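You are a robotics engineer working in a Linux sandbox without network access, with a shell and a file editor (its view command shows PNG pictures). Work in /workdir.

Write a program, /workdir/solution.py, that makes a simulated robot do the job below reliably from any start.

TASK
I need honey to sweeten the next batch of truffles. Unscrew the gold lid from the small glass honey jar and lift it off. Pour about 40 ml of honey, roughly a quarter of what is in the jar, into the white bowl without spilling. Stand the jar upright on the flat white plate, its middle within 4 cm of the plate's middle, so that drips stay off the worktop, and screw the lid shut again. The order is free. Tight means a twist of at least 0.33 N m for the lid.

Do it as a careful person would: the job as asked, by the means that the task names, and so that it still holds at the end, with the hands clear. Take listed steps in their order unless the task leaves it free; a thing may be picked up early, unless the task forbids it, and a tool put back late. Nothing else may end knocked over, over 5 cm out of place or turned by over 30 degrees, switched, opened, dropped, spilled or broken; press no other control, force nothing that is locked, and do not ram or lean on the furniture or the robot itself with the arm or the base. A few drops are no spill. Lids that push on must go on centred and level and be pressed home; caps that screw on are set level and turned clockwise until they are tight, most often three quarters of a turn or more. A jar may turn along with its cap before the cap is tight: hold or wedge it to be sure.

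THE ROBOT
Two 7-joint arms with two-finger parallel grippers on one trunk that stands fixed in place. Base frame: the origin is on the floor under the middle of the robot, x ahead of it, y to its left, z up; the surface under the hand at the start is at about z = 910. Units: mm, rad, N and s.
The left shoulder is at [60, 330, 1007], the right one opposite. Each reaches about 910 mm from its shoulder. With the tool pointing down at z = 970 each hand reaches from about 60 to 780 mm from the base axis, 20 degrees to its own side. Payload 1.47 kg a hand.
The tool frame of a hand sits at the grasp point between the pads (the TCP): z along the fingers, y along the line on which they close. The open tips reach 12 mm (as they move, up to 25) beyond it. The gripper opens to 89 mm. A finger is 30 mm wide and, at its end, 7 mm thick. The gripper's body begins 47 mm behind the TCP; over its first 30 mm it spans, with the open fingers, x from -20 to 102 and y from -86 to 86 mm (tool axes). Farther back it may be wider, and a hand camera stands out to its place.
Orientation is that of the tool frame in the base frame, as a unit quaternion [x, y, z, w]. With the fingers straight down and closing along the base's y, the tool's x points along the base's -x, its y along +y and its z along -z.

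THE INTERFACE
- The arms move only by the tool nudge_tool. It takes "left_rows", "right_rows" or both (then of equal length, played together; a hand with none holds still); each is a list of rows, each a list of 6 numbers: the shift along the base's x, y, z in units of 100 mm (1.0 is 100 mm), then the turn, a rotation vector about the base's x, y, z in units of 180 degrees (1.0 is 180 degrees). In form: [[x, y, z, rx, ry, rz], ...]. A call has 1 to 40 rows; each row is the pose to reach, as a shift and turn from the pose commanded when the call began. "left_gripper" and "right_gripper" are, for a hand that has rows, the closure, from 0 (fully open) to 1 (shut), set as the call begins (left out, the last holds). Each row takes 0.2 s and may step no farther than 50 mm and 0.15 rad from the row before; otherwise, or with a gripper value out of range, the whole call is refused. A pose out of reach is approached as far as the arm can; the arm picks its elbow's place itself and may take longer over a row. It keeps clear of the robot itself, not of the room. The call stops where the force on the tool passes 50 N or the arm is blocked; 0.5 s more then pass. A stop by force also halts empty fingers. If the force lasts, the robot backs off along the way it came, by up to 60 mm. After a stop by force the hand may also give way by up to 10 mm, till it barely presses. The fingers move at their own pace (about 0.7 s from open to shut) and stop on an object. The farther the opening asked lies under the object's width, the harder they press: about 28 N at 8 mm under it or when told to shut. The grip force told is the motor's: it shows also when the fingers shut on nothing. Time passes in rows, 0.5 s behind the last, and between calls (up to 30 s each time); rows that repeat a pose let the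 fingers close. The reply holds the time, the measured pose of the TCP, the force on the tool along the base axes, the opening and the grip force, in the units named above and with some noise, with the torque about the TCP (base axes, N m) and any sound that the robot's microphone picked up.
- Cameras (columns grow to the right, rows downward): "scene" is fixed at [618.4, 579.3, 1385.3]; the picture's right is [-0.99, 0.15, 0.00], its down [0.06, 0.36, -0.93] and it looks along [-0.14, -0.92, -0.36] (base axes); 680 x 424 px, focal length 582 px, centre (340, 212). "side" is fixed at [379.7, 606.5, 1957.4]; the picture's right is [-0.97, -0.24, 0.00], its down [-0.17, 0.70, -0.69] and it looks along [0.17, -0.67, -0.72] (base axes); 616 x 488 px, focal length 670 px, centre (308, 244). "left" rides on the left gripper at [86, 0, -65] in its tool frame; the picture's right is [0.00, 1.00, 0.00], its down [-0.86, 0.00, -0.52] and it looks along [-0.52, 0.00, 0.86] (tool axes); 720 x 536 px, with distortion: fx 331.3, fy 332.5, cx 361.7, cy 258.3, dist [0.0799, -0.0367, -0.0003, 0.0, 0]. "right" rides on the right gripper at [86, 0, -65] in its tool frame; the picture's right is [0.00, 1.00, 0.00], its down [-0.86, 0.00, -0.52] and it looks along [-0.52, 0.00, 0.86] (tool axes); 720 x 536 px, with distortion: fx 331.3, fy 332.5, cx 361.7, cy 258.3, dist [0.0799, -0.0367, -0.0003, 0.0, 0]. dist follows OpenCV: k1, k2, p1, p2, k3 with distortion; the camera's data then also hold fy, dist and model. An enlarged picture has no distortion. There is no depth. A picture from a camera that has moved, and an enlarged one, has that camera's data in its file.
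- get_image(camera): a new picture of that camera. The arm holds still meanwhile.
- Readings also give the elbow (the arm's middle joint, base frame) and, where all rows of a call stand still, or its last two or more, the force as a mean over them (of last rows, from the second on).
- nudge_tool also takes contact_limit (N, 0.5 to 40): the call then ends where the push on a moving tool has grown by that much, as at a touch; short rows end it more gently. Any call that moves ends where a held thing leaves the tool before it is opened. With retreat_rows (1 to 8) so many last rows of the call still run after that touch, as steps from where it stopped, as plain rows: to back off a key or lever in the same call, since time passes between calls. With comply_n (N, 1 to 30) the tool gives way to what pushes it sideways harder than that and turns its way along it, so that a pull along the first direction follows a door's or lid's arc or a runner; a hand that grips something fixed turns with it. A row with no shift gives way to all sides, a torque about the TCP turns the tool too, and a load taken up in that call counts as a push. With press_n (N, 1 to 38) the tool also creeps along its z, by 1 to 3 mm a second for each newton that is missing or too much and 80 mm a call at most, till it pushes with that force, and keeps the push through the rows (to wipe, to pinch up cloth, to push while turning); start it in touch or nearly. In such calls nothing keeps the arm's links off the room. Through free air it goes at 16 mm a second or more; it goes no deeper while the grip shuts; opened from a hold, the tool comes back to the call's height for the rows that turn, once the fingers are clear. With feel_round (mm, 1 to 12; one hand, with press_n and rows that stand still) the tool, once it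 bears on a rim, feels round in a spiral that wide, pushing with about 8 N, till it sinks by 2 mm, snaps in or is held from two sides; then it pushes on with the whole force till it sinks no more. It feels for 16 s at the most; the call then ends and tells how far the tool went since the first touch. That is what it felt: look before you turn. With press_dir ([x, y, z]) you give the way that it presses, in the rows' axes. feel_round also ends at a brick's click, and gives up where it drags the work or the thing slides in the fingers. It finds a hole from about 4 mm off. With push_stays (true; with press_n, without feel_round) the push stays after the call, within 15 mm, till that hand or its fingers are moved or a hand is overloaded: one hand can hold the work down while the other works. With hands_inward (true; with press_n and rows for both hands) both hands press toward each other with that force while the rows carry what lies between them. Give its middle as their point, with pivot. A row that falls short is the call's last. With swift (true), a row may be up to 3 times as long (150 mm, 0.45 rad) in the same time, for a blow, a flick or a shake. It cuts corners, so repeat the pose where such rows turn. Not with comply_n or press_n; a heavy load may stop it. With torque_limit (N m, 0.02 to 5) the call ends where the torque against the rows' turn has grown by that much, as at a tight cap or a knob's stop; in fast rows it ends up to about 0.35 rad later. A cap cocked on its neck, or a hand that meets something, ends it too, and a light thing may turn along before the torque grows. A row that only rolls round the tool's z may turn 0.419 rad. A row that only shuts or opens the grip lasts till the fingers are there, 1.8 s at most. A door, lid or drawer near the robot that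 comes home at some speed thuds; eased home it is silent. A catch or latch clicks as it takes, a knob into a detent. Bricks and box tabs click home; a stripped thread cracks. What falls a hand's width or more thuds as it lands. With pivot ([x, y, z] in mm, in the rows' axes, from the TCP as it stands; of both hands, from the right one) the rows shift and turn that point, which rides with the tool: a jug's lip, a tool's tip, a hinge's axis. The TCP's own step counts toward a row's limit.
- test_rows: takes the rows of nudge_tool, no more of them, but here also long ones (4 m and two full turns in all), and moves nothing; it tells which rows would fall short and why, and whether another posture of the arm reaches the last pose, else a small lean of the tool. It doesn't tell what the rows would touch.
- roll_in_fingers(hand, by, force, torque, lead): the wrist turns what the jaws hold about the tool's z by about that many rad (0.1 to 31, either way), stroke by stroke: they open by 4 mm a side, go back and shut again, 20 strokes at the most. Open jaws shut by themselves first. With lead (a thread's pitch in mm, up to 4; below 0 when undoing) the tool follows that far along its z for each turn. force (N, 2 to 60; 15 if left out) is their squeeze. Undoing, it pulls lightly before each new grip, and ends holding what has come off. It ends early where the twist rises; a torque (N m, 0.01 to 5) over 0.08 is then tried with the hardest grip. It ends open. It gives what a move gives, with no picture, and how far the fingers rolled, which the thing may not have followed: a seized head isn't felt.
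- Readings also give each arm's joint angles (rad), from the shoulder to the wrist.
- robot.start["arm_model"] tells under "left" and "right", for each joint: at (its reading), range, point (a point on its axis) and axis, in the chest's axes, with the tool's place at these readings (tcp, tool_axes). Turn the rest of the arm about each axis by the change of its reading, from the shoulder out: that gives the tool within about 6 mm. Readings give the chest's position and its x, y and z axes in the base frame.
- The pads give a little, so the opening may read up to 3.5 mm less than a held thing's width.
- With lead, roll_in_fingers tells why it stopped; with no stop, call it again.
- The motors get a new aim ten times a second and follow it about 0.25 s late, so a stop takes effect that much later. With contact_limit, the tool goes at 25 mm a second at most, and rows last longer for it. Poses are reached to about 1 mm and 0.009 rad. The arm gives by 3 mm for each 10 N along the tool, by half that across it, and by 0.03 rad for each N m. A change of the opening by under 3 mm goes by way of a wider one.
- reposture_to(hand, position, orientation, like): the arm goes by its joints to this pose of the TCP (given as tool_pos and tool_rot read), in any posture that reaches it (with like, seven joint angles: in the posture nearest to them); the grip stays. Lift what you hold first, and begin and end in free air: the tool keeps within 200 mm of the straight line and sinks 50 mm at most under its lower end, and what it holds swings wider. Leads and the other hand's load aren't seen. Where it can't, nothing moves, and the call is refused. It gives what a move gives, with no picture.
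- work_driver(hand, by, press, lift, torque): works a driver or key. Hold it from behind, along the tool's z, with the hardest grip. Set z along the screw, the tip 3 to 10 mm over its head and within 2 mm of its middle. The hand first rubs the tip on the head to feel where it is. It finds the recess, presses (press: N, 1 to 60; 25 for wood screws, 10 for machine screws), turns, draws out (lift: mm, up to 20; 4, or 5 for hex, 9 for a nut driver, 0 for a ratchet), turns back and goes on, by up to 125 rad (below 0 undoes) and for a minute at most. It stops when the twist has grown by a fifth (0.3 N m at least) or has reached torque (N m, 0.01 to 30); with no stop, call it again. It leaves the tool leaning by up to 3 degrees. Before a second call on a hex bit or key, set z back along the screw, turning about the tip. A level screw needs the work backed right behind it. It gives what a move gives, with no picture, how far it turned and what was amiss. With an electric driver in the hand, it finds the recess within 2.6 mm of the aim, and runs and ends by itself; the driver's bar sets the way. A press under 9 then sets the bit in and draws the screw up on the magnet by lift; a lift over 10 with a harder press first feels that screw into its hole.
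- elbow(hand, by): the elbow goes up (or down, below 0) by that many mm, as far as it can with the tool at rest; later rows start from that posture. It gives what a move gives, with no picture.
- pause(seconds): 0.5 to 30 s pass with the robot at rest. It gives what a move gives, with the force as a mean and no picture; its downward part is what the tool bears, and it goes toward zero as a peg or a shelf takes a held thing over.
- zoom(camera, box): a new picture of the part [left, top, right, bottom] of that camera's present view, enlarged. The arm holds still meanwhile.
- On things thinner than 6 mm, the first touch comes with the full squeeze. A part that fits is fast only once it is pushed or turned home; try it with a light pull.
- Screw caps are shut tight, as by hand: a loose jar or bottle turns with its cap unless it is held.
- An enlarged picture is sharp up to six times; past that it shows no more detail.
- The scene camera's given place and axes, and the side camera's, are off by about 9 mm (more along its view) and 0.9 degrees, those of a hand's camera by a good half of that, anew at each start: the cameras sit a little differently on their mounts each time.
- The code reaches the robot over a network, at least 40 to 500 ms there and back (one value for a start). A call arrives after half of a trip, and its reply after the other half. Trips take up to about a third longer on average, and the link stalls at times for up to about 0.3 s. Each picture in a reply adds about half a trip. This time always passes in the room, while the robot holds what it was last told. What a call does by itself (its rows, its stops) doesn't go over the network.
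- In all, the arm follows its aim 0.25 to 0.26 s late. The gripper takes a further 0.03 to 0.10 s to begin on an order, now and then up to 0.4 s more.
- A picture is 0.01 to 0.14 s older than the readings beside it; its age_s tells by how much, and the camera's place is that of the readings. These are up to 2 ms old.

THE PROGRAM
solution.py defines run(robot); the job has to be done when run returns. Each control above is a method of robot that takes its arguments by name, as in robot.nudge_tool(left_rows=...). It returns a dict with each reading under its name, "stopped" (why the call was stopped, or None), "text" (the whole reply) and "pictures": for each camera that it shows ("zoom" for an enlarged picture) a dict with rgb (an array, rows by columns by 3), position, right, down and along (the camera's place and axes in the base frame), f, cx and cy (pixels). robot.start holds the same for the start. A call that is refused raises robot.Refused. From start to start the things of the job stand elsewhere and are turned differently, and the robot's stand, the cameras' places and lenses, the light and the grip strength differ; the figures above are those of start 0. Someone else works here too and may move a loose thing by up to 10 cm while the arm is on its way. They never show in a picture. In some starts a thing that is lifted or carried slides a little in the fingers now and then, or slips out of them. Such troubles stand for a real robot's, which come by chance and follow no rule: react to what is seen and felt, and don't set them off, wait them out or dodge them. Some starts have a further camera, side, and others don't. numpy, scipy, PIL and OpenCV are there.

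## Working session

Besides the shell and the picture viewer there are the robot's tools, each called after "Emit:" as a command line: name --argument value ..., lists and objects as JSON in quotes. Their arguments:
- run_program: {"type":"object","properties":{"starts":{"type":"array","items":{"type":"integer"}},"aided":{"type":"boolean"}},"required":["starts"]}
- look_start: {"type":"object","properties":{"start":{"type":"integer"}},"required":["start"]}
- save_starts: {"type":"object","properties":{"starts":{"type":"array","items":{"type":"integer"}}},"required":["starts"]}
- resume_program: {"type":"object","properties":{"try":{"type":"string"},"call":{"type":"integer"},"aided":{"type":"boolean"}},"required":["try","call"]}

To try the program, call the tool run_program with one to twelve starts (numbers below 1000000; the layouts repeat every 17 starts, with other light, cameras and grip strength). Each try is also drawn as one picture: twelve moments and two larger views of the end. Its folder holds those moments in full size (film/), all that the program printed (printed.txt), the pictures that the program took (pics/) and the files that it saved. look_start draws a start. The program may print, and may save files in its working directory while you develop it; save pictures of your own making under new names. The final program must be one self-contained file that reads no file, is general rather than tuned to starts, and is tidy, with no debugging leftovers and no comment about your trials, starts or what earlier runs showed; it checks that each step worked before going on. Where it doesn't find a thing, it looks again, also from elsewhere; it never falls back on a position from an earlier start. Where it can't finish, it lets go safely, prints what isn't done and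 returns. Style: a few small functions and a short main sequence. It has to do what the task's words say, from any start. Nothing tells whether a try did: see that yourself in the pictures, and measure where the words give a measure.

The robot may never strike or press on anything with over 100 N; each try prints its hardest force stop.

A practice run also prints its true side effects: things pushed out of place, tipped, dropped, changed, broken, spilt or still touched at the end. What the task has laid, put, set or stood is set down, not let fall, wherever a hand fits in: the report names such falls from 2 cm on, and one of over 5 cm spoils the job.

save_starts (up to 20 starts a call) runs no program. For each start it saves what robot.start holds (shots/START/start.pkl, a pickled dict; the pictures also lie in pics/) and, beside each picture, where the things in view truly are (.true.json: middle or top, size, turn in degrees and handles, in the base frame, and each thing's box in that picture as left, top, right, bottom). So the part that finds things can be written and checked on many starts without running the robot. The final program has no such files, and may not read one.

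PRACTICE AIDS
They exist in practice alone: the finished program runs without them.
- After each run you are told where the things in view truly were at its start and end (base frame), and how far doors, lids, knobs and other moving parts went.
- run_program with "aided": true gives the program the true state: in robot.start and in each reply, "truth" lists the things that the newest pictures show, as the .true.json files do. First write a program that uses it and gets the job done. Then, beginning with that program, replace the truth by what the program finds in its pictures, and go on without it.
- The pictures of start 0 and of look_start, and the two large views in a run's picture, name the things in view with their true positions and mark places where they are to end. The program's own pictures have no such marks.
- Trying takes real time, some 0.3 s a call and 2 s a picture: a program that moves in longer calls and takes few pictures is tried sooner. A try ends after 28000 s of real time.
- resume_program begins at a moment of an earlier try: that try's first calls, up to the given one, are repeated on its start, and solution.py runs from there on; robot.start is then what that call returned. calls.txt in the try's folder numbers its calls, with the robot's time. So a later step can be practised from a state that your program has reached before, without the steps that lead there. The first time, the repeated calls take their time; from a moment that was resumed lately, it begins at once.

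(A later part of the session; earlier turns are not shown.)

```bash
cd /workdir && cat solution.py | sed -n 1,430p
```

```text
"""Pour honey from the jar into the bowl, screw the jar shut and stand it on the plate.

The right hand (the capper) lifts the jar by its lid and passes it to the left hand (the holder),
which holds it from the side while the lid is turned and tips it over the bowl. Things are found by
fitting their outlines to the hand cameras' pictures. Lengths are in mm, angles in degrees.
"""
import cv2
import numpy as np
from scipy.ndimage import binary_fill_holes, map_coordinates
from scipy.optimize import least_squares
from scipy.spatial.transform import Rotation

CAPPER, HOLDER = "right", "left"
SHOULDER = {"left": np.array([60.0, 330.0]), "right": np.array([60.0, -330.0])}
CAMERA = np.array([86.0, 0.0, -65.0])
CLEAR_RAY = np.array([-0.26, 0.0, 0.966])  # a line of sight that passes the fingers, in tool axes
UP = np.array([0.0, 0.0, 1.0])
STILL = [[0.0] * 6] * 3
TABLE = 910.0

ANGLES = np.linspace(0, 2 * np.pi, 72, endpoint=False)
NORMALS = np.c_[np.cos(ANGLES), np.sin(ANGLES)]
CIRCLE = np.array([[np.cos(a), np.sin(a), 0] for a in np.linspace(0, 2 * np.pi, 180, endpoint=False)])
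SHIFTS = np.mgrid[-24:25:3, -24:25:3, -24:25:3].reshape(3, -1).T
SPAN = np.linspace(-32, -8, 30)  # heights from the TCP at which the held jar is seen against the fingers
CELL = 3.0

# Round things: the height of the top, and circles (radius, depth under the top) that bound them.
LID = dict(name="lid", colour="gold", top=99, profile=[(28.5, 0), (29.7, 2), (29.7, 14)])
LOOSE_LID = dict(LID, top=14)
BOWL = dict(name="bowl", colour="white", top=68, profile=[(75.6, 1), (71.5, 18), (61.5, 38), (48, 53)])
PLATE = dict(name="plate", colour="white", top=20, profile=[(100.7, 1)])
# The honey in the jar's foot as the holder sees it, measured from the top of the lid that has just come off.
JAR = dict(name="jar", colour="amber", arc=NORMALS[:, 1] < 0.2,
           profile=[(27, 108), (29.6, 107.5), (31.8, 106), (33.2, 103.7), (33.7, 101), (33.7, 82)])
JAR_RADIUS, LID_MIDDLE, LID_TRAVEL = 35.0, 92.0, 9.0

WORK_HEIGHT, HOLD_DEPTH, CLEARANCE = 1171.0, 57.0, 25.0
HOLDER_WAIT = np.array([520.0, 150.0, 1150.0])
CUPBOARD = 540.0  # beyond this x, a wall cupboard may hang over the capper's side of the worktop
NEARBY = np.array([(0, 0), (70, 0), (0, 80), (0, -80)])
SEARCH = [(560, -250), (560, -20), (500, -470), (720, -150), (400, -100), (380, -400), (680, 80)]

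AMOUNT, TOLERANCE = 40.0, 6.0
NEWTONS_PER_ML = 1.42 * 9.81e-3
DRY_TILT, POUR_TILT, ML_PER_DEGREE = 55.0, 75.2, 6.5
TIGHT = 0.6
ATTEMPTS = 5


class Failure(Exception):
    pass


# Poses

def turn(axis, degrees):
    return Rotation.from_rotvec(np.radians(degrees) * axis).as_matrix()


def frame(azimuth, lean):
    """Fingers pointing down and leaning by so much toward the azimuth, with the camera ahead."""
    return Rotation.from_euler("ZYX", [azimuth, -lean, 180], degrees=True).as_matrix()


def side_frame(azimuth):
    """Fingers level, with the camera underneath."""
    return frame(azimuth, 90) @ turn(UP, 180)


WORK_AZIMUTH = 15
UPRIGHT, SIDE = frame(WORK_AZIMUTH, 0), side_frame(WORK_AZIMUTH - 90)


def bearing(hand, point):
    """Azimuth and level distance of a point from the hand's shoulder."""
    d = np.asarray(point)[:2] - SHOULDER[hand]
    return np.degrees(np.arctan2(d[1], d[0])), np.linalg.norm(d)


def lean_for(point, margin=0):
    """The lean that the capper needs to reach the point and a margin beyond it."""
    return float(np.clip((bearing(CAPPER, point)[1] + margin - 580) / 5, 0, 40))


def grip_point(top, rot):
    """Where the TCP goes to hold the lid with the fingertips just above the jar's shoulder."""
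    return top + UP * (8 * np.hypot(*rot[:2, 2]) - 7) - 10 * rot[:, 2]


def carry_pose(spot, height, lean):
    rot = frame(bearing(CAPPER, spot)[0], lean)
    return grip_point(np.r_[spot[:2], height], rot), rot


def peek_pose(spot, lean):
    """A pose short of the spot, from which the capper's camera sees it past the hanging jar."""
    return carry_pose(spot[:2] - 140 * turn(UP, bearing(CAPPER, spot)[0])[:2, 0], WORK_HEIGHT, lean)


def view_pose(spot, rot=None):
    if rot is None:
        azimuth, distance = bearing(CAPPER, spot)
        rot = frame(azimuth, np.interp(distance, [300, 700], [0, 40]))
    return np.r_[spot[:2], TABLE + 15] - rot @ (340 * CLEAR_RAY + CAMERA), rot


def watch_pose(x, y):
    """The capper's view of the bowl from beside the holder's way, with the wrist under the cupboard."""
    return view_pose((x, y), frame(72, np.interp(x, [CUPBOARD, CUPBOARD + 100], [42, 55])))


def pour_pose(bowl, tilt):
    """The holder's pose with the tilted jar's lip over the middle of the bowl."""
    azimuth, distance = bearing(HOLDER, bowl)
    rot = side_frame(azimuth - np.interp(distance, [350, 600, 880], [55, 40, 27])) @ turn(UP, -tilt)
    pos = bowl - rot @ [-54, 25, 0]
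    pos[2] = np.interp(tilt, [0, 30, 60], [1120, 1105, 1080])
    return pos, rot


# Seeing

def colour_maps(rgb):
    """How gold, amber, white and light each pixel is, with the camera's colour cast taken out."""
    img = cv2.GaussianBlur(rgb.astype(np.float32), (0, 0), 0.7) + 1
    grey = img.mean(2)
    usable = (grey > np.median(grey)) & (img.max(2) < 250)
    img /= np.median(img[usable] / grey[usable][:, None], axis=0)
    yellow = (img[..., :2].min(2) - img[..., 2]) / (img.max(2) + 15)
    bridged = cv2.morphologyEx(yellow, cv2.MORPH_CLOSE, cv2.getStructuringElement(cv2.MORPH_ELLIPSE, (15, 15)))
    gold = np.where(rgb.max(2) > 245, bridged, yellow)
    gold = np.where(binary_fill_holes(gold > 0.25), np.maximum(gold, 0.3), gold).clip(0, 0.4)
    amber = ((img[..., 0] - img[..., 2]) / (img.max(2) + 15)).clip(0, 0.3)
    white = img.min(2) / 255
    return dict(gold=gold, amber=amber, white=white, light=np.log(img.max(2).clip(30, 90)) / 2,
                is_gold=np.clip(gold * 10 - 2, 0, 1), is_white=np.clip(white * 5 - 1.8, 0, 1))


def make_view(picture, shift=0.0):
    view = {key: np.asarray(value) for key, value in picture.items()}
    return {**view, **colour_maps(view["rgb"]), "position": view["position"] + shift}


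def project(view, points):
    d = points - view["position"]
    depth = np.maximum(d @ view["along"], 1.0)
    x, y = d @ view["right"] / depth, d @ view["down"] / depth
    r2 = np.minimum(x * x + y * y, 2.2)
    k = 1 + view["dist"][0] * r2 + view["dist"][1] * r2 ** 2
    return np.stack([view["cx"] + view["f"] * x * k, view["cy"] + view["fy"] * y * k], -1)


def sample(image, pixels, outside=np.nan):
    return map_coordinates(image, [pixels[..., 1], pixels[..., 0]], order=1, cval=outside)


def silhouette(view, thing, top):
    """The points of the thing that lie farthest out in the picture, one for each of NORMALS."""
    points = top + np.vstack([CIRCLE * radius - UP * depth for radius, depth in thing["profile"]])
    return points[np.argmax(project(view, points) @ NORMALS.T, axis=0)]


def edges(image, pixels, normals, reach):
    """The steepest fall of the image near each outline pixel, and whether it is a clear one."""
    steps = np.arange(-reach - 1, reach + 1.1, 0.25)
    values = sample(image, pixels[:, None] + steps[:, None] * normals[:, None])
    drop = np.nan_to_num(values[:, :-8] - values[:, 8:])
    return pixels + steps[4:-4][drop.argmax(1), None] * normals, drop.max(1) > 0.07


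def fit(image, outline, normals, slack):
    """The parameters that lay an outline on the image's edges, and the share of it that matches."""
    params = np.zeros(len(slack))
    for reach in (12, 6, 4):
        found, clear = edges(image, outline(params), normals, reach)
        if clear.sum() < 15:
            return params, 0.0
        result = least_squares(lambda p: np.r_[((outline(p) - found) * normals).sum(1)[clear], p / slack],
                               params, loss="cauchy", max_nfev=20)
        params = result.x
    return params, np.sum(np.abs(result.fun[:-len(slack)]) < 1.2) / len(normals)


def fit_round(view, thing, top, slack=(50, 50, 3)):
    """The top of a round, upright thing near the given place, and how well its outline matches."""
    arc = thing.get("arc", slice(None))
    shift, match = fit(view[thing["colour"]], lambda p: project(view, silhouette(view, thing, top + p)[arc]),
                       NORMALS[arc], slack)
    return top + shift, match


def fit_sides(view, middle, hinge):
    """Refine a point on the held jar's axis and its tilt about the hinge by its sides against the dark fingers."""
    def outline(p):
        centre, axis = middle + np.r_[p[:2], 0], turn(hinge, p[2]) @ UP
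        across = np.cross(axis, view["position"] - centre)
        angle = np.degrees(np.arcsin(min(1.0, JAR_RADIUS / np.linalg.norm(across))))
        across *= JAR_RADIUS / np.linalg.norm(across)
        sides = np.array([-turn(axis, angle) @ across, turn(axis, -angle) @ across])
        return project(view, centre + sides[:, None] + SPAN[:, None] * axis).reshape(-1, 2)

    normals = np.repeat([(0.95, 0.31), (-0.95, 0.31)], len(SPAN), axis=0)
    params, match = fit(view["light"], outline, normals, (10, 10, 10))
    return (middle + np.r_[params[:2], 0], params[2]) if match > 0.6 else (middle, 0.0)


def worktop(view, key, height, outside=0.0):
    """A grid of points at a height over the worktop, and what a colour map shows at them."""
    xs, ys = np.arange(200, 950, CELL), np.arange(-800, 350, CELL)
    grid = np.stack(np.broadcast_arrays(xs[:, None], ys, TABLE + height), -1)
    return grid, sample(view[key], project(view, grid), outside)


def candidates(view, thing):
    """The best places on the worktop for a disc of the thing's colour and size, with their scores."""
    grid, mask = worktop(view, "is_" + thing["colour"], thing["top"], 0.3)
    radius = thing["profile"][0][0] / CELL
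    size = int(radius) + 8
    gap = np.hypot(*np.mgrid[-size:size + 1, -size:size + 1]) - radius
    inner, outer = (gap > -7) & (gap < -1), (gap > 2) & (gap < 7)
    score = cv2.filter2D(mask, -1, inner / inner.sum() - outer / outer.sum())
    for _ in range(3):
        i, j = np.unravel_index(score.argmax(), score.shape)
        yield grid[i, j], score[i, j]
        cv2.circle(score, (int(j), int(i)), int(radius), 0, -1)


def locate(view, thing, need=0.5):
    """The top of a thing that stands on the worktop, or None."""
    best = None
    for guess, score in candidates(view, thing):
        top, match = fit_round(view, thing, guess)
        quality = score * match * np.exp(-((top[2] - guess[2]) / 30) ** 2)
        if quality > need:
            best, need = top, quality
    return best


def locate_fallen(view, need=0.55):
    """The middle of the lid of a jar that lies on its side and the azimuth toward its foot, or None."""
    grid, gold = worktop(view, "is_gold", JAR_RADIUS)
    honey = np.clip(worktop(view, "amber", JAR_RADIUS)[1] * 10 - 0.7, 0, 1) * (1 - gold)
    best = None
    for azimuth in range(0, 360, 5):
        along, across = np.tensordot(turn(UP, -azimuth)[:2, :2], np.mgrid[-30:31, -30:31] * CELL, 1)
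        gap = np.maximum(abs(along) - 7, abs(across) - 28)
        band, rim, body = gap < 0, (gap > 4) & (gap < 16), (abs(along - 50) < 35) & (abs(across) < 30)
        score = cv2.filter2D(gold, -1, band / band.sum() - rim / rim.sum())
        score *= np.minimum(4 * cv2.filter2D(honey, -1, body / body.sum()), 1)
        if score.max() > need:
            best, need = (grid.reshape(-1, 3)[score.argmax()], azimuth), score.max()
    return best


def check_place(view, thing, expected):
    top, match = fit_round(view, thing, expected)
    if match < 0.4 or np.linalg.norm(top - expected) > 12:
        raise Failure(f"the {thing['name']} is not where it was")


def fit_near(view, thing, expected):
    """Like fit_round, for a thing that may have slid farther from the expected place."""
    image, arc = view[thing["colour"]], thing.get("arc", True)
    pixels = project(view, silhouette(view, thing, expected) + SHIFTS[:, None])
    contrast = sample(image, pixels - 5 * NORMALS, 0) - sample(image, pixels + 5 * NORMALS, 0)
    top, match = fit_round(view, thing, expected + SHIFTS[(contrast * arc).sum(1).argmax()], (30, 30, 30))
    return top, match * (np.abs(top - expected).max() < 36)


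def track(view, thing, expected):
    top, match = fit_near(view, thing, expected)
    if match < 0.35:
        raise Failure(f"the {thing['name']} is not seen at the hand")
    return top


def turned(view, pivot, rot):
    """The same picture, as if camera and scene had been turned about the pivot."""
    axes = {key: rot @ view[key] for key in ("right", "down", "along")}
    return {**view, **axes, "position": pivot + rot @ (view["position"] - pivot)}


def first_sight(robot, thing):
    for hand in (CAPPER, HOLDER):
        top = locate(make_view(robot.start["pictures"][hand]), thing)
        if top is not None:
            return top
    return None


class Rig:
    """The robot, its newest readings and what is known of the job so far."""

    def __init__(self, robot):
        self.robot, self.state = robot, robot.start
        self.seen = {thing["name"]: first_sight(robot, thing) for thing in (LID, BOWL, PLATE)}
        self.camera_shift = {CAPPER: np.zeros(3), HOLDER: np.zeros(3)}
        self.work = None  # where the lid is while both hands work on the jar
        self.come_off = None  # the capper's orientation when the lid came off; None while the jar is shut
        self.full, self.pour_tilt = None, POUR_TILT

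    def do(self, control, **args):
        self.state = getattr(self.robot, control)(**args)
        return self.state

    def pose(self, hand):
        return (np.array(self.state[hand + "_tool_pos"]),
                Rotation.from_quat(self.state[hand + "_tool_rot"]).as_matrix())

    def steer(self, hand, pos, rot=None, step=35, swing=0.14, **options):
        """One straight move, turning the way that the wrist can. Gives the reason if it was stopped."""
        here, now = self.pose(hand)
        shift = pos - here
        twist = np.zeros(3) if rot is None else Rotation.from_matrix(rot @ now.T).as_rotvec()
        if np.linalg.norm(twist) > 2.5 and abs(self.state[hand + "_joint angles"][6] + twist @ now[:, 2]) > 3:
            twist *= 1 - 2 * np.pi / np.linalg.norm(twist)
        count = int(max(np.linalg.norm(shift) / step, np.linalg.norm(twist) / swing)) + 1
        rows = np.outer(np.arange(1, min(count, 40) + 1) / count, np.r_[shift / 100, twist / np.pi])
        return self.do("nudge_tool", **{hand + "_rows": rows.tolist()}, **options)["stopped"]

    def move(self, hand, pos, rot, within=4.0, **options):
        """A move through free air that has to arrive."""
        for _ in range(4):
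            stopped = self.steer(hand, pos, rot, **options)
            if stopped:
                raise Failure(f"the {hand} hand was stopped: {stopped}")
            here, now = self.pose(hand)
            miss = np.linalg.norm(here - pos) + 4 * (np.linalg.norm(now - rot) > 0.04)
            if miss < within:
                return
        if miss > 4:
            raise Failure(f"the {hand} hand does not reach {np.round(pos)}")

    def shift(self, hand, by, **options):
        return self.steer(hand, self.pose(hand)[0] + by, **options)

    def rise(self, height):
        pos, rot = self.pose(CAPPER)
        self.move(CAPPER, np.r_[pos[:2], height], rot, step=15)

    def grip(self, hand, closure):
        self.do("nudge_tool", **{hand + "_rows": STILL[:1], hand + "_gripper": closure})

    def release(self, hand):
        self.grip(hand, 0)
        self.shift(hand, -75 * self.pose(hand)[1][:, 2])

    def holds(self, hand):
        return self.state[hand + "_grasp_force"] > 8 and 48 < self.state[hand + "_width"] < 75

    def lean(self):
        return np.degrees(np.arccos(min(1.0, -self.pose(CAPPER)[1][2, 2])))

    def look(self, hand=CAPPER):
        picture = self.robot.get_image(camera=hand)["pictures"][hand]
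        return make_view(picture, self.pose(hand)[1] @ self.camera_shift[hand])


# Finding things

def views(rig, hint, pose_for=view_pose):
    """Pictures of the place where a thing was last seen, of its surroundings and of all the worktop."""
    for spot in ([] if hint is None else list(hint[:2] + NEARBY)) + SEARCH:
        stopped = rig.steer(CAPPER, *pose_for(spot))
        if stopped:
            raise Failure(f"the search was stopped: {stopped}")
        yield rig.look()


def find(rig, thing, pose_for=view_pose, need=0.5):
    for view in views(rig, rig.seen[thing["name"]], pose_for):
        top = locate(view, thing, need)
        if top is not None:
            rig.seen[thing["name"]] = top
            return top
    raise Failure(f"the {thing['name']} was not found")


def find_fallen(rig):
    """Search for a jar that lies on its side, and measure it from straight above."""
    for lid, _ in filter(None, map(locate_fallen, views(rig, rig.seen["lid"]))):
        rig.steer(CAPPER, *view_pose(lid, frame(bearing(CAPPER, lid)[0], 15)))
        fallen = locate_fallen(rig.look())
        if fallen:
            return fallen
    raise Failure("the jar was not found")


def find_dropped(rig):
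    """Search for a loose lid within reach. The bowl is blanked out, as the honey in it looks much the same."""
    for view in views(rig, rig.seen["lid"]):
        cv2.fillConvexPoly(view["is_gold"], np.int32(project(view, silhouette(view, BOWL, rig.seen["bowl"]))), 0)
        top = locate(view, LOOSE_LID, need=0.35)
        if top is not None and bearing(CAPPER, top)[1] < 800:
            rig.seen["lid"] = top
            return top
    raise Failure("the lid was not found")


def calibrate_camera(rig, top):
    """Learn how the capper's camera sits on its mount from three views of the lid."""
    rot = frame(bearing(CAPPER, top)[0], lean_for(top))
    rows, seen = [], []
    for roll in (0, -65, 65):
        rig.move(CAPPER, grip_point(top, rot) - 70 * rot[:, 2], rot @ turn(UP, roll), swing=0.3 if roll else 0.14)
        spot = locate(rig.look(), LID)
        if spot is not None and np.linalg.norm(spot - top) < 30:
            rows.append(np.c_[np.eye(3)[:, :2], -rig.pose(CAPPER)[1]])
            seen.append(spot - UP * (TABLE + LID["top"]))
    if len(rows) > 1:
        rows, seen = np.vstack(rows), np.hstack(seen)
        answer = np.linalg.lstsq(rows, seen, rcond=None)[0]
        if np.abs(rows @ answer - seen).max() < 4:
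            rig.camera_shift[CAPPER] += answer[2:]
            return
    raise Failure("the views of the lid do not agree")


def lid_top(rig, expected=None):
    """The top of the lid, in the capper's fingers unless it is expected elsewhere."""
    return track(rig.look(), LID, rig.pose(CAPPER)[0] if expected is None else expected)


def jar_mouth(rig):
    """Where the lid comes off the jar in the holder, and how far the jar has swung from upright."""
    pos, rot = rig.pose(HOLDER)
    hinge, view, expected = rot[:, 1], rig.look(HOLDER), pos + UP * (HOLD_DEPTH + LID_TRAVEL)
    righted = {swing: turned(view, pos, turn(hinge, -swing)) for swing in range(-30, 31, 3)}
    swing = max(righted, key=lambda swing: fit_near(righted[swing], JAR, expected)[1] - abs(swing) / 300)
```

```bash
cd /workdir && sed -n 430,850p solution.py
```

```text
    swing = max(righted, key=lambda swing: fit_near(righted[swing], JAR, expected)[1] - abs(swing) / 300)
    over_foot = track(righted[swing], JAR, expected)
    middle, tilt = fit_sides(righted[swing], np.r_[over_foot[:2], pos[2]], hinge)
    mouth = middle + turn(hinge, tilt) @ UP * (over_foot[2] - pos[2])
    return pos + turn(hinge, swing) @ (mouth - pos), swing + tilt


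def room(rig, thing, points):
    """How far the points are from the rim of a thing, seen from above."""
    return np.linalg.norm(points - rig.seen[thing["name"]][:2], axis=-1) - thing["profile"][0][0]


def clear_frame(rig, spot, lean):
    """The capper's orientation for work low down; beside a dish, the fingers shut along its rim."""
    azimuth = bearing(CAPPER, spot)[0]
    dish = min((BOWL, PLATE), key=lambda thing: room(rig, thing, spot[:2]))
    if room(rig, dish, spot[:2]) < 80:
        x, y, _ = turn(UP, -azimuth) @ (spot - rig.seen[dish["name"]])
        azimuth += (np.degrees(np.arctan2(y, x)) + 90) % 180 - 90
    return frame(azimuth, lean)


def clear_spot(rig, things):
    """A spot that both hands reach, well in from the edge, where the jar passes and ends over bare worktop."""
    start = rig.pose(CAPPER)[0][:2]
    spots = np.mgrid[420:561:20, -300:-59:20].reshape(2, -1).T
    spots = spots[np.linalg.norm(spots - SHOULDER[CAPPER], axis=1) < 490]
    ways = start + np.linspace(0, 1, 12)[:, None, None] * (spots - start)
    free = np.min([room(rig, thing, ways) for thing in things], axis=0).clip(max=90)
    score = free.min(0) + free.mean(0) + free[-1] + 0.6 * spots[:, 0] - 0.05 * np.linalg.norm(spots - start, axis=1)
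    return np.r_[spots[score.argmax()], WORK_HEIGHT]


def get_ready(rig):
    """Bring both arms into postures from which all later poses follow, and see where things stand."""
    for hand, pos, rot, joints in (
            (HOLDER, HOLDER_WAIT, SIDE, [0.3, -0.1, -0.4, 2.3, 1.6, 1.4, 0.9]),
            (CAPPER, np.array([430.0, -260.0, 1170.0]), frame(10, 25), [0.1, -0.5, 0.1, 2.1, 0.0, 1.2, 0.0])):
        try:
            rig.do("reposture_to", hand=hand, position=pos.tolist(), like=joints,
                   orientation=Rotation.from_matrix(rot).as_quat().tolist())
        except rig.robot.Refused:
            rig.steer(hand, pos)
            raise
    calibrate_camera(rig, find(rig, LID))
    find(rig, BOWL)
    find(rig, PLATE)


# Moving the shut jar

def park_holder(rig):
    if np.linalg.norm(rig.pose(HOLDER)[0] - HOLDER_WAIT) > 10:
        rig.release(HOLDER)
        rig.move(HOLDER, HOLDER_WAIT, SIDE)


def grip_lid(rig, closure=1):
    rig.grip(CAPPER, closure)
    if not rig.holds(CAPPER):
        raise Failure("the lid was missed")


def stand_up(rig, lid, azimuth):
    """Right a fallen jar: raise its lid in a loose grip, so that it swings up on the edge of its foot."""
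    rot = frame((azimuth + 90) % 180 - 90, 0)
    foot, across = turn(UP, azimuth)[:, :2].T
    for height, options in ((100, {}), (10, dict(step=6, contact_limit=8))):
        rig.move(CAPPER, lid - 4 * foot + height * UP, rot, **options)
    rig.grip(CAPPER, 0.362)
    arm = JAR_RADIUS * UP - LID_MIDDLE * foot
    rows = [np.r_[(turn(across, angle) @ arm - arm) / 100, 0, 0, 0].tolist() for angle in range(3, 91, 3)]
    rig.do("nudge_tool", right_rows=rows, contact_limit=15)
    rig.release(CAPPER)


def pick_jar(rig, lean=0):
    """Grip the jar by its lid, with the capper leaning by at least so much."""
    park_holder(rig)
    rig.release(CAPPER)
    try:
        top = find(rig, LID)
    except Failure:
        stand_up(rig, *find_fallen(rig))
        top = find(rig, LID)
    rot = frame(bearing(CAPPER, top)[0], max(lean, lean_for(top)))
    rig.move(CAPPER, grip_point(top, rot) - 50 * rot[:, 2], rot)
    top = lid_top(rig, top)
    rig.move(CAPPER, grip_point(top, rot), rot, step=6, contact_limit=10)
    check_place(rig.look(), LID, top)
    grip_lid(rig)


def carry(rig, spot):
    """Take the hanging jar over a spot, slowly and no higher than the things on its way ask for."""
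    start, rot = rig.pose(CAPPER)
    way = np.linspace(start[:2], spot[:2], 20)
    hurdle = max(thing["top"] * (room(rig, thing, way).min() < JAR_RADIUS + 20) for thing in (BOWL, PLATE))
    goal = carry_pose(spot, TABLE + hurdle + CLEARANCE + LID["top"], rig.lean())
    try:
        rig.move(CAPPER, np.r_[start[:2], goal[0][2]], rot, step=15, contact_limit=8)
        rig.move(CAPPER, *goal, step=15, contact_limit=4)
    finally:
        rig.seen["lid"] = rig.pose(CAPPER)[0]


def touch_down(rig, depth):
    if not rig.shift(CAPPER, -depth * UP, step=max(3, depth / 35), contact_limit=4) or not rig.holds(CAPPER):
        raise Failure("no support was felt under the load")


def put_aside(rig):
    """Set what the capper holds down on a clear spot of the worktop."""
    height = min(rig.pose(CAPPER)[0][2] + 90, WORK_HEIGHT + 55)
    rig.rise(height)
    rig.move(HOLDER, HOLDER_WAIT, SIDE)
    spot = rig.seen["lid"] = clear_spot(rig, (BOWL, PLATE, LID))
    rot = clear_frame(rig, spot, rig.lean())
    rig.move(CAPPER, grip_point(np.r_[spot[:2], height], rot), rot)
    touch_down(rig, height - TABLE)
    rig.release(CAPPER)


def hand_over(rig):
    park_holder(rig)
    rig.work = clear_spot(rig, (BOWL, PLATE))
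    carry(rig, rig.work)
    rot = frame(WORK_AZIMUTH, rig.lean())
    rig.move(CAPPER, grip_point(rig.work, rot), rot, step=15)
    hold = lid_top(rig) - UP * HOLD_DEPTH
    rig.move(HOLDER, hold - 80 * SIDE[:, 2], SIDE, within=2)
    rig.move(HOLDER, hold, SIDE, step=6, contact_limit=8)
    rig.grip(HOLDER, 1)
    if not rig.holds(HOLDER):
        raise Failure("the holding hand missed the jar")


# Opening the jar

def straddle_lid(rig, rot):
    """Open the capper and centre it round the lid on the held jar."""
    rig.grip(CAPPER, 0.12)
    top = lid_top(rig, rig.pose(HOLDER)[0] + UP * HOLD_DEPTH)
    rig.move(CAPPER, grip_point(top, rot), rot, within=1.5)


def unscrew(rig):
    straddle_lid(rig, UPRIGHT)
    reply = rig.do("roll_in_fingers", hand=CAPPER, by=-12, force=28, torque=2, lead=-3)
    if "come off" not in (reply["stopped"] or "") or not rig.holds(CAPPER):
        raise Failure("the lid did not come off")


def lid_on_neck(rig):
    """Look from above whether the lid, which is no longer in hand, lies on the jar."""
    rig.release(CAPPER)
    mouth = present_jar(rig, UPRIGHT)
    try:
        lid_top(rig, mouth)
    except Failure:
        return False
    return True


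def open_jar(rig):
    if rig.come_off is not None and not lid_on_neck(rig):
        return
    if not rig.holds(HOLDER):
        if not rig.holds(CAPPER):
            pick_jar(rig)
        hand_over(rig)
    unscrew(rig)
    # The lid is right over the upright jar now, which calibrates the holder's camera.
    top = lid_top(rig)
    for _ in range(2):
        rig.camera_shift[HOLDER] += (top - jar_mouth(rig)[0]) @ rig.pose(HOLDER)[1]
    rig.come_off = rig.pose(CAPPER)[1]
    if rig.shift(CAPPER, 55 * UP, step=5, contact_limit=10) or not rig.holds(CAPPER):
        raise Failure("the lid could not be lifted off")


# Getting a dropped lid back

def pinch_lid(rig, top, rot, closure=1):
    """Grip a loose lid low down: feel for the surface under it and leave room for the shutting fingers."""
    rig.move(CAPPER, grip_point(top + 45 * UP, rot), rot)
    rig.shift(CAPPER, -80 * UP, step=2.1, contact_limit=3)
    rig.shift(CAPPER, -10 * rot[2, 2] * UP)
    grip_lid(rig, closure)


def top_is_up(rig, top):
    """Feel with shut fingertips whether the lid's top faces up, rather than its hollow."""
    rig.move(CAPPER, top + 45 * UP, clear_frame(rig, top, lean_for(top)), right_gripper=1)
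    touched = rig.steer(CAPPER, np.r_[top[:2], TABLE + 32], step=2, contact_limit=3)
    rig.shift(CAPPER, 30 * UP)
    rig.release(CAPPER)
    return bool(touched)


def turn_over(rig, top):
    """Stand the lid on its edge and roll it on over between the pads, toward the roomier side."""
    ways = turn(UP, bearing(CAPPER, top)[0] + 70), turn(UP, bearing(CAPPER, top)[0] - 70)
    way = max(ways, key=lambda way: min(room(rig, thing, top[:2] + 100 * way[:2, 0]) for thing in (BOWL, PLATE)))
    pinch_lid(rig, top, way @ frame(0, 55), 0.39)
    rig.rise(TABLE + 65)
    rig.move(CAPPER, rig.pose(CAPPER)[0], way @ frame(0, -28))
    touch_down(rig, 40)
    rig.shift(CAPPER, 28 * way[:, 0], step=1.5, press_n=12, press_dir=[0, 0, -1])
    rig.release(CAPPER)


def retake_lid(rig):
    """Lay the lid on a clear spot, where it lies flat and can be turned over, and take it up squarely."""
    put_aside(rig)
    for _ in range(3):
        top = np.r_[find_dropped(rig)[:2], TABLE + LOOSE_LID["top"]]
        if top_is_up(rig, top):
            pinch_lid(rig, top, clear_frame(rig, top, lean_for(top)))
            rig.rise(WORK_HEIGHT)
            return
        turn_over(rig, top)
    raise Failure("the lid could not be turned over")


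def fetch_lid(rig):
    rig.move(HOLDER, HOLDER_WAIT, SIDE)
    top = find_dropped(rig)
    pinch_lid(rig, top, clear_frame(rig, top, lean_for(top)))
    retake_lid(rig)


# Pouring

def weigh(rig):
    """What the holder bears, in ml of honey."""
    return -rig.do("pause", seconds=30)[HOLDER + "_mean force"][2] / NEWTONS_PER_ML


def tip_jar(rig, bowl):
    """Tip the jar step by step while the bowl stays under it, then back until nothing flows."""
    try:
        for tilt in rig.pour_tilt - np.array([10.5, 8.5, 6.5, 4.5, 2.5, 1.2, 0]):
            check_place(rig.look(), BOWL, bowl)
            rig.steer(HOLDER, *pour_pose(bowl, tilt), swing=0.05)
            rig.do("pause", seconds=2.5)
    finally:
        rig.move(HOLDER, *pour_pose(bowl, DRY_TILT), swing=0.1)


def serve(rig, bowl):
    """Take the open jar to the bowl, tip it and bring it back. Gives all that has been poured so far."""
    rig.move(HOLDER, *pour_pose(bowl, 0), step=25, swing=0.1)
    try:
        for tilt in (30, DRY_TILT):
            rig.move(HOLDER, *pour_pose(bowl, tilt), step=25, swing=0.1)
        rig.full = rig.full or weigh(rig)
        tip_jar(rig, bowl)
        return rig.full - weigh(rig)
    finally:
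        for tilt in (30, 0):
            rig.steer(HOLDER, *pour_pose(bowl, tilt), swing=0.1)
        rig.steer(HOLDER, HOLDER_WAIT, SIDE)


def pour(rig):
    if not rig.holds(HOLDER):
        raise Failure("the open jar is not in hand")
    rig.move(HOLDER, HOLDER_WAIT, SIDE)
    bowl = find(rig, BOWL)
    entry = watch_pose(min(bowl[0], CUPBOARD), bowl[1])
    rig.move(CAPPER, *entry)
    try:
        rig.move(CAPPER, *watch_pose(*bowl[:2]))
        poured = serve(rig, bowl)
    finally:
        rig.steer(CAPPER, *entry)
    if poured < AMOUNT - TOLERANCE:
        # Tipping as far again gives about the tolerance; the rest takes more tilt.
        if rig.full > 2 * AMOUNT:
            rig.pour_tilt += min(AMOUNT - TOLERANCE - poured, 10) / ML_PER_DEGREE
        raise Failure(f"only about {poured:.0f} ml came out")
    print(f"Poured about {poured:.0f} ml of honey")


# Closing the jar

def present_jar(rig, rot):
    """Hold the jar upright under the capper, however it has slid in the holder. Gives its mouth."""
    rig.move(CAPPER, grip_point(rig.work, rot) + 65 * UP, rot)
    rig.move(HOLDER, rig.work - UP * HOLD_DEPTH, SIDE, step=25)
    pos, side = rig.pose(HOLDER)
    mouth, swing = jar_mouth(rig)
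    if abs(swing) > 1.5:
        rig.move(HOLDER, pos, turn(side[:, 1], -swing) @ side)
    return rig.pose(HOLDER)[0] + rig.pose(HOLDER)[1] @ side.T @ (mouth - pos)


def seat_lid(rig, mouth):
    """Set the lid on the neck until it is seen to have sunk, and grip it anew there if it has slid deep."""
    for height, within in ((20, 4), (9, 0.8)):
        rig.move(CAPPER, rig.pose(CAPPER)[0] + mouth + height * UP - lid_top(rig), rig.come_off, within, step=15)
    rig.shift(CAPPER, -25 * UP, step=2, contact_limit=3)
    for _ in range(5):
        top, hand, rim = lid_top(rig)[2], rig.pose(CAPPER)[0][2], jar_mouth(rig)[0][2]
        sunk, tips_on_jar = top < rim - 2, hand < rim - 10
        if top > hand + 3 and (sunk or tips_on_jar):
            straddle_lid(rig, rig.come_off)
            rig.grip(CAPPER, 1)
        elif sunk:
            return
        else:
            rig.do("nudge_tool", right_rows=STILL, press_n=4, feel_round=5)
    raise Failure("the lid did not sink onto the neck")


def grips_fast(rig):
    """Shut the capper and tell by a light pull whether what it grips is fast to the holder."""
    rig.grip(CAPPER, 1)
    pos = rig.pose(CAPPER)[0]
    fast = rig.holds(CAPPER) and rig.shift(CAPPER, 8 * UP, step=1, contact_limit=4)
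    rig.steer(CAPPER, pos)
    return bool(fast) and rig.holds(CAPPER)


def tighten(rig):
    """Turn the lid until a fresh grip cannot turn it further. Tells whether it is then shut."""
    turned = 0.0
    for _ in range(4):
        reply = rig.do("roll_in_fingers", hand=CAPPER, by=12, force=28, torque=TIGHT, lead=3)
        turned += reply["fingers rolled"]
        if "twist" in (reply["stopped"] or "") and reply["fingers rolled"] < 1:
            return turned > 3 and grips_fast(rig)
        straddle_lid(rig, UPRIGHT)
    return False


def close_jar(rig):
    if rig.come_off is None:
        return
    if not rig.holds(HOLDER):
        raise Failure("the open jar is not in hand")
    if not rig.holds(CAPPER):
        if lid_on_neck(rig):
            unscrew(rig)
        else:
            fetch_lid(rig)
    mouth = present_jar(rig, rig.come_off)
    try:
        seat_lid(rig, mouth)
    except Failure:
        if rig.holds(CAPPER):
            retake_lid(rig)
        raise
    if not tighten(rig):
        rig.grip(CAPPER, 0.12)
        raise Failure("the lid did not get tight")
    rig.come_off = None


# Ending

def place_jar(rig):
    if rig.come_off is not None:
        raise Failure("the jar is not shut")
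    lean = lean_for(rig.seen["plate"], 100)
    if rig.holds(HOLDER):
        straddle_lid(rig, frame(WORK_AZIMUTH, lean))
        grip_lid(rig)
    elif not rig.holds(CAPPER):
        pick_jar(rig, lean)
    park_holder(rig)
    carry(rig, rig.seen["plate"])
    try:
        check_place(rig.look(), PLATE, rig.seen["plate"])
    except Failure:
        rig.rise(WORK_HEIGHT)
        find(rig, PLATE, lambda spot: peek_pose(spot, rig.lean()), need=0.25)
        raise
    touch_down(rig, CLEARANCE + BOWL["top"])
    rig.release(CAPPER)
    off = np.linalg.norm((find(rig, LID) - find(rig, PLATE, need=0.25))[:2])
    if off > 30:
        raise Failure(f"the jar stands {off:.0f} mm from the plate's middle")


def let_go(rig):
    """Set a lid and a jar that are still in the hands down on clear spots of the worktop."""
    for _ in range(2):
        if rig.holds(HOLDER) and not rig.holds(CAPPER):
            rig.grip(CAPPER, 0.12)
            rig.move(CAPPER, grip_point(present_jar(rig, UPRIGHT) - LID_TRAVEL * UP, UPRIGHT), UPRIGHT,
                     step=6, contact_limit=8)
        if not rig.holds(HOLDER) or grips_fast(rig):
            park_holder(rig)
        if rig.holds(CAPPER):
            put_aside(rig)
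    rig.release(CAPPER)


def attempt(rig, step, task):
    """Try a step several times; each try takes up the job as it finds it. Tells whether it worked."""
    for _ in range(ATTEMPTS):
        try:
            step(rig)
            return True
        except (Failure, rig.robot.Refused) as error:
            reason = error
    print(f"Not done: {task} ({reason})")
    return False


def run(robot):
    rig = Rig(robot)
    if attempt(rig, get_ready, "the whole job"):
        if attempt(rig, open_jar, "open the jar and pour the honey"):
            attempt(rig, pour, "pour the honey")
        attempt(rig, close_jar, "screw the lid shut")
        attempt(rig, place_jar, "stand the jar on the plate")
        attempt(rig, let_go, "let go")
```

```bash
cd /workdir && for s in 173 174 176; do echo "== $s"; cut -c1-110 runs/051_start$s/calls.txt | awk '{printf "%s | ", $0; if (NR%2==0) print ""}' | sed 's/  */ /g' | cut -c1-200 | head -70; done | head -210
```

```text
== 173
1 5.5 s reposture_to | 2 9.2 s reposture_to | 
3 10.5 s nudge_tool | 4 10.8 s get_image | 
5 12.8 s nudge_tool | 6 13.0 s get_image | 
7 14.9 s nudge_tool | 8 15.2 s get_image | 
9 17.9 s nudge_tool | 10 18.2 s get_image | 
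11 21.5 s nudge_tool | 12 21.8 s get_image | 
13 25.3 s nudge_tool | 14 25.6 s get_image | 
15 26.9 s nudge_tool | 16 28.4 s nudge_tool | 
17 31.1 s nudge_tool | 18 31.4 s get_image | 
19 33.7 s nudge_tool | 20 33.9 s get_image | 
21 37.1 s nudge_tool | 22 37.4 s get_image | 
23 40.5 s nudge_tool | 24 42.2 s nudge_tool | 
25 44.3 s nudge_tool | 26 46.5 s nudge_tool | 
27 48.0 s nudge_tool | 28 49.4 s nudge_tool | 
29 50.9 s nudge_tool | 30 51.2 s get_image | 
31 53.9 s nudge_tool | 32 54.2 s get_image | 
33 58.0 s nudge_tool | 34 58.2 s get_image | 
35 60.4 s nudge_tool | 36 62.2 s nudge_tool | 
37 63.2 s nudge_tool | 38 66.0 s nudge_tool | 
39 66.2 s get_image | 40 69.1 s nudge_tool | 
41 73.1 s nudge_tool | 42 74.8 s nudge_tool | 
43 76.0 s nudge_tool | 44 76.3 s get_image | 
45 77.6 s nudge_tool | 46 100.2 s roll_in_fingers | 
47 100.4 s get_image | 48 101.0 s get_image | 
49 103.4 s get_image | 50 108.9 s nudge_tool | 
51 112.2 s nudge_tool | 52 116.6 s nudge_tool | 
53 116.8 s get_image | 54 119.2 s nudge_tool | 
55 121.9 s nudge_tool | 56 125.4 s nudge_tool | 
57 128.1 s nudge_tool | 58 129.9 s nudge_tool | 
59 160.7 s pause | 60 160.9 s get_image | 
61 162.8 s nudge_tool | 62 166.0 s pause | 
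63 166.3 s get_image | 64 167.6 s nudge_tool | 
65 170.9 s pause | 66 171.2 s get_image | 
67 172.4 s nudge_tool | 68 175.7 s pause | 
69 176.1 s get_image | 70 177.3 s nudge_tool | 
71 180.6 s pause | 72 180.8 s get_image | 
73 182.3 s nudge_tool | 74 185.6 s pause | 
75 185.8 s get_image | 76 187.1 s nudge_tool | 
77 190.4 s pause | 78 190.7 s get_image | 
79 192.0 s nudge_tool | 80 195.2 s pause | 
81 196.8 s nudge_tool | 82 227.6 s pause | 
83 229.5 s nudge_tool | 84 231.5 s nudge_tool | 
85 233.6 s nudge_tool | 86 235.8 s nudge_tool | 
87 239.9 s nudge_tool | 88 243.8 s nudge_tool | 
89 244.1 s get_image | 90 246.7 s get_image | 
91 248.5 s nudge_tool | 92 248.8 s get_image | 
93 250.1 s nudge_tool | 94 251.1 s nudge_tool | 
95 252.1 s nudge_tool | 96 253.0 s nudge_tool | 
97 255.3 s nudge_tool | 98 255.6 s get_image | 
99 256.2 s get_image | 100 263.4 s nudge_tool | 
101 263.7 s get_image | 102 264.3 s get_image | 
103 284.4 s nudge_tool | 104 284.6 s get_image | 
105 285.2 s get_image | 106 305.1 s roll_in_fingers | 
107 306.3 s nudge_tool | 108 306.7 s get_image | 
109 309.9 s nudge_tool | 110 321.9 s roll_in_fingers | 
111 323.9 s nudge_tool | 112 326.0 s nudge_tool | 
113 327.0 s nudge_tool | 114 328.2 s nudge_tool | 
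115 328.4 s get_image | 116 329.9 s nudge_tool | 
117 331.6 s nudge_tool | 118 332.8 s nudge_tool | 
119 334.3 s nudge_tool | 120 337.1 s nudge_tool | 
121 342.9 s nudge_tool | 122 351.3 s nudge_tool | 
123 351.6 s get_image | 124 355.9 s nudge_tool | 
125 357.8 s nudge_tool | 126 359.2 s nudge_tool | 
127 360.9 s nudge_tool | 128 361.2 s get_image | 
129 362.5 s nudge_tool | 130 362.8 s get_image | 
131 364.1 s nudge_tool | 132 365.4 s nudge_tool | 
== 174
1 5.6 s reposture_to | 2 9.2 s reposture_to | 
3 10.3 s nudge_tool | 4 10.4 s get_image | 
5 12.5 s nudge_tool | 6 12.6 s get_image | 
7 15.7 s nudge_tool | 8 15.8 s get_image | 
9 18.5 s nudge_tool | 10 18.6 s get_image | 
11 20.6 s nudge_tool | 12 20.7 s get_image | 
13 22.6 s nudge_tool | 14 22.7 s get_image | 
15 25.2 s nudge_tool | 16 25.4 s get_image | 
17 28.8 s nudge_tool | 18 28.9 s get_image | 
19 32.3 s nudge_tool | 20 32.4 s get_image | 
21 33.5 s nudge_tool | 22 34.7 s nudge_tool | 
23 36.7 s nudge_tool | 24 36.9 s get_image | 
25 39.5 s nudge_tool | 26 39.6 s get_image | 
27 43.4 s nudge_tool | 28 43.5 s get_image | 
29 45.4 s nudge_tool | 30 47.0 s nudge_tool | 
31 52.3 s nudge_tool | 32 54.9 s nudge_tool | 
33 55.1 s get_image | 34 58.2 s nudge_tool | 
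35 62.0 s nudge_tool | 36 63.3 s nudge_tool | 
37 64.3 s nudge_tool | 38 64.4 s get_image | 
39 65.7 s nudge_tool | 40 66.5 s nudge_tool | 
41 67.5 s nudge_tool | 42 89.6 s roll_in_fingers | 
43 89.7 s get_image | 44 90.1 s get_image | 
45 92.7 s get_image | 46 97.9 s nudge_tool | 
47 101.1 s nudge_tool | 48 104.9 s nudge_tool | 
49 105.0 s get_image | 50 106.9 s nudge_tool | 
51 107.8 s nudge_tool | 52 109.8 s nudge_tool | 
53 111.6 s nudge_tool | 54 113.4 s nudge_tool | 
55 144.2 s pause | 56 144.3 s get_image | 
57 146.0 s nudge_tool | 58 149.1 s pause | 
59 149.2 s get_image | 60 150.3 s nudge_tool | 
61 153.4 s pause | 62 153.5 s get_image | 
63 154.6 s nudge_tool | 64 157.7 s pause | 
65 157.8 s get_image | 66 158.9 s nudge_tool | 
67 162.1 s pause | 68 162.2 s get_image | 
69 163.2 s nudge_tool | 70 166.4 s pause | 
71 166.5 s get_image | 72 167.5 s nudge_tool | 
73 170.7 s pause | 74 170.8 s get_image | 
75 171.8 s nudge_tool | 76 175.0 s pause | 
77 176.4 s nudge_tool | 78 207.0 s pause | 
79 208.6 s nudge_tool | 80 210.5 s nudge_tool | 
81 212.1 s nudge_tool | 82 212.9 s nudge_tool | 
83 216.0 s nudge_tool | 84 220.6 s nudge_tool | 
85 220.7 s get_image | 86 223.7 s nudge_tool | 
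87 223.8 s get_image | 88 225.3 s nudge_tool | 
89 225.4 s get_image | 90 226.5 s nudge_tool | 
91 227.3 s nudge_tool | 92 228.2 s nudge_tool | 
93 230.9 s nudge_tool | 94 231.0 s get_image | 
95 231.4 s get_image | 96 251.0 s roll_in_fingers | 
97 252.0 s nudge_tool | 98 252.1 s get_image | 
99 255.2 s nudge_tool | 100 267.2 s roll_in_fingers | 
101 268.8 s nudge_tool | 102 270.8 s nudge_tool | 
103 271.6 s nudge_tool | 104 272.7 s nudge_tool | 
105 272.8 s get_image | 106 273.9 s nudge_tool | 
107 275.5 s nudge_tool | 108 276.7 s nudge_tool | 
109 277.9 s nudge_tool | 110 280.8 s nudge_tool | 
111 286.6 s nudge_tool | 112 295.8 s nudge_tool | 
113 295.9 s get_image | 114 300.1 s nudge_tool | 
115 301.8 s nudge_tool | 116 303.1 s nudge_tool | 
117 304.3 s nudge_tool | 118 304.4 s get_image | 
119 305.5 s nudge_tool | 120 305.6 s get_image | 
121 306.7 s nudge_tool | 122 307.9 s nudge_tool | 
== 176
1 5.5 s reposture_to | 2 9.2 s reposture_to | 
3 10.6 s nudge_tool | 4 10.9 s get_image | 
5 12.9 s nudge_tool | 6 13.2 s get_image | 
7 15.2 s nudge_tool | 8 15.6 s get_image | 
9 18.4 s nudge_tool | 10 18.7 s get_image | 
11 22.1 s nudge_tool | 12 22.4 s get_image | 
13 25.5 s nudge_tool | 14 25.8 s get_image | 
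15 27.2 s nudge_tool | 16 28.7 s nudge_tool | 
17 30.7 s nudge_tool | 18 31.0 s get_image | 
19 33.7 s nudge_tool | 20 34.1 s get_image | 
21 37.5 s nudge_tool | 22 37.9 s get_image | 
23 40.9 s nudge_tool | 24 42.8 s nudge_tool | 
25 44.3 s nudge_tool | 26 47.1 s nudge_tool | 
27 47.4 s get_image | 28 50.3 s nudge_tool | 
29 54.3 s nudge_tool | 30 56.2 s nudge_tool | 
31 57.4 s nudge_tool | 32 57.7 s get_image | 
33 59.2 s nudge_tool | 34 60.4 s nudge_tool | 
35 82.8 s roll_in_fingers | 36 83.1 s get_image | 
37 83.8 s get_image | 38 86.3 s get_image | 
39 91.8 s nudge_tool | 40 94.6 s nudge_tool | 
41 99.0 s nudge_tool | 42 99.3 s get_image | 
43 101.7 s nudge_tool | 44 102.8 s nudge_tool | 
45 104.8 s nudge_tool | 46 106.8 s nudge_tool | 
47 108.8 s nudge_tool | 48 139.6 s pause | 
49 140.1 s get_image | 50 142.1 s nudge_tool | 
51 145.4 s pause | 52 145.8 s get_image | 
53 147.2 s nudge_tool | 54 150.5 s pause | 
55 151.0 s get_image | 56 152.4 s nudge_tool | 
57 155.7 s pause | 58 156.1 s get_image | 
59 157.4 s nudge_tool | 60 160.8 s pause | 
61 161.1 s get_image | 62 162.4 s nudge_tool | 
63 165.7 s pause | 64 166.0 s get_image | 
65 167.4 s nudge_tool | 66 170.8 s pause | 
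67 171.1 s get_image | 68 172.5 s nudge_tool | 
69 175.8 s pause | 70 177.4 s nudge_tool | 
71 208.3 s pause | 72 210.1 s nudge_tool | 
73 212.1 s nudge_tool | 74 213.9 s nudge_tool | 
75 215.0 s nudge_tool | 76 219.3 s nudge_tool | 
77 223.0 s nudge_tool | 78 224.0 s nudge_tool | 
79 224.4 s get_image | 80 226.7 s get_image | 
81 228.8 s nudge_tool | 82 229.2 s get_image | 
83 230.8 s nudge_tool | 84 233.0 s nudge_tool | 
85 233.3 s get_image | 86 234.0 s get_image | 
87 254.5 s nudge_tool | 88 254.9 s get_image | 
89 255.6 s get_image | 90 259.0 s nudge_tool | 
91 259.3 s get_image | 92 260.7 s nudge_tool | 
93 262.6 s nudge_tool | 94 263.0 s get_image | 
95 263.7 s get_image | 96 283.6 s roll_in_fingers | 
97 284.9 s nudge_tool | 98 285.3 s get_image | 
99 288.2 s nudge_tool | 100 300.1 s roll_in_fingers | 
101 302.0 s nudge_tool | 102 304.2 s nudge_tool | 
103 305.3 s nudge_tool | 104 306.5 s nudge_tool | 
105 306.8 s get_image | 106 309.2 s nudge_tool | 
107 310.3 s nudge_tool | 108 311.3 s nudge_tool | 
109 314.0 s nudge_tool | 110 315.4 s nudge_tool | 
111 316.9 s nudge_tool | 112 319.5 s nudge_tool | 
113 320.5 s nudge_tool | 114 326.7 s nudge_tool | 
115 336.2 s nudge_tool | 116 336.5 s get_image | 
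117 341.1 s nudge_tool | 118 343.2 s nudge_tool | 
119 344.6 s nudge_tool | 120 346.3 s nudge_tool | 
121 346.6 s get_image | 122 348.0 s nudge_tool | 
123 348.3 s get_image | 124 349.7 s nudge_tool | 
125 351.2 s nudge_tool | 
```

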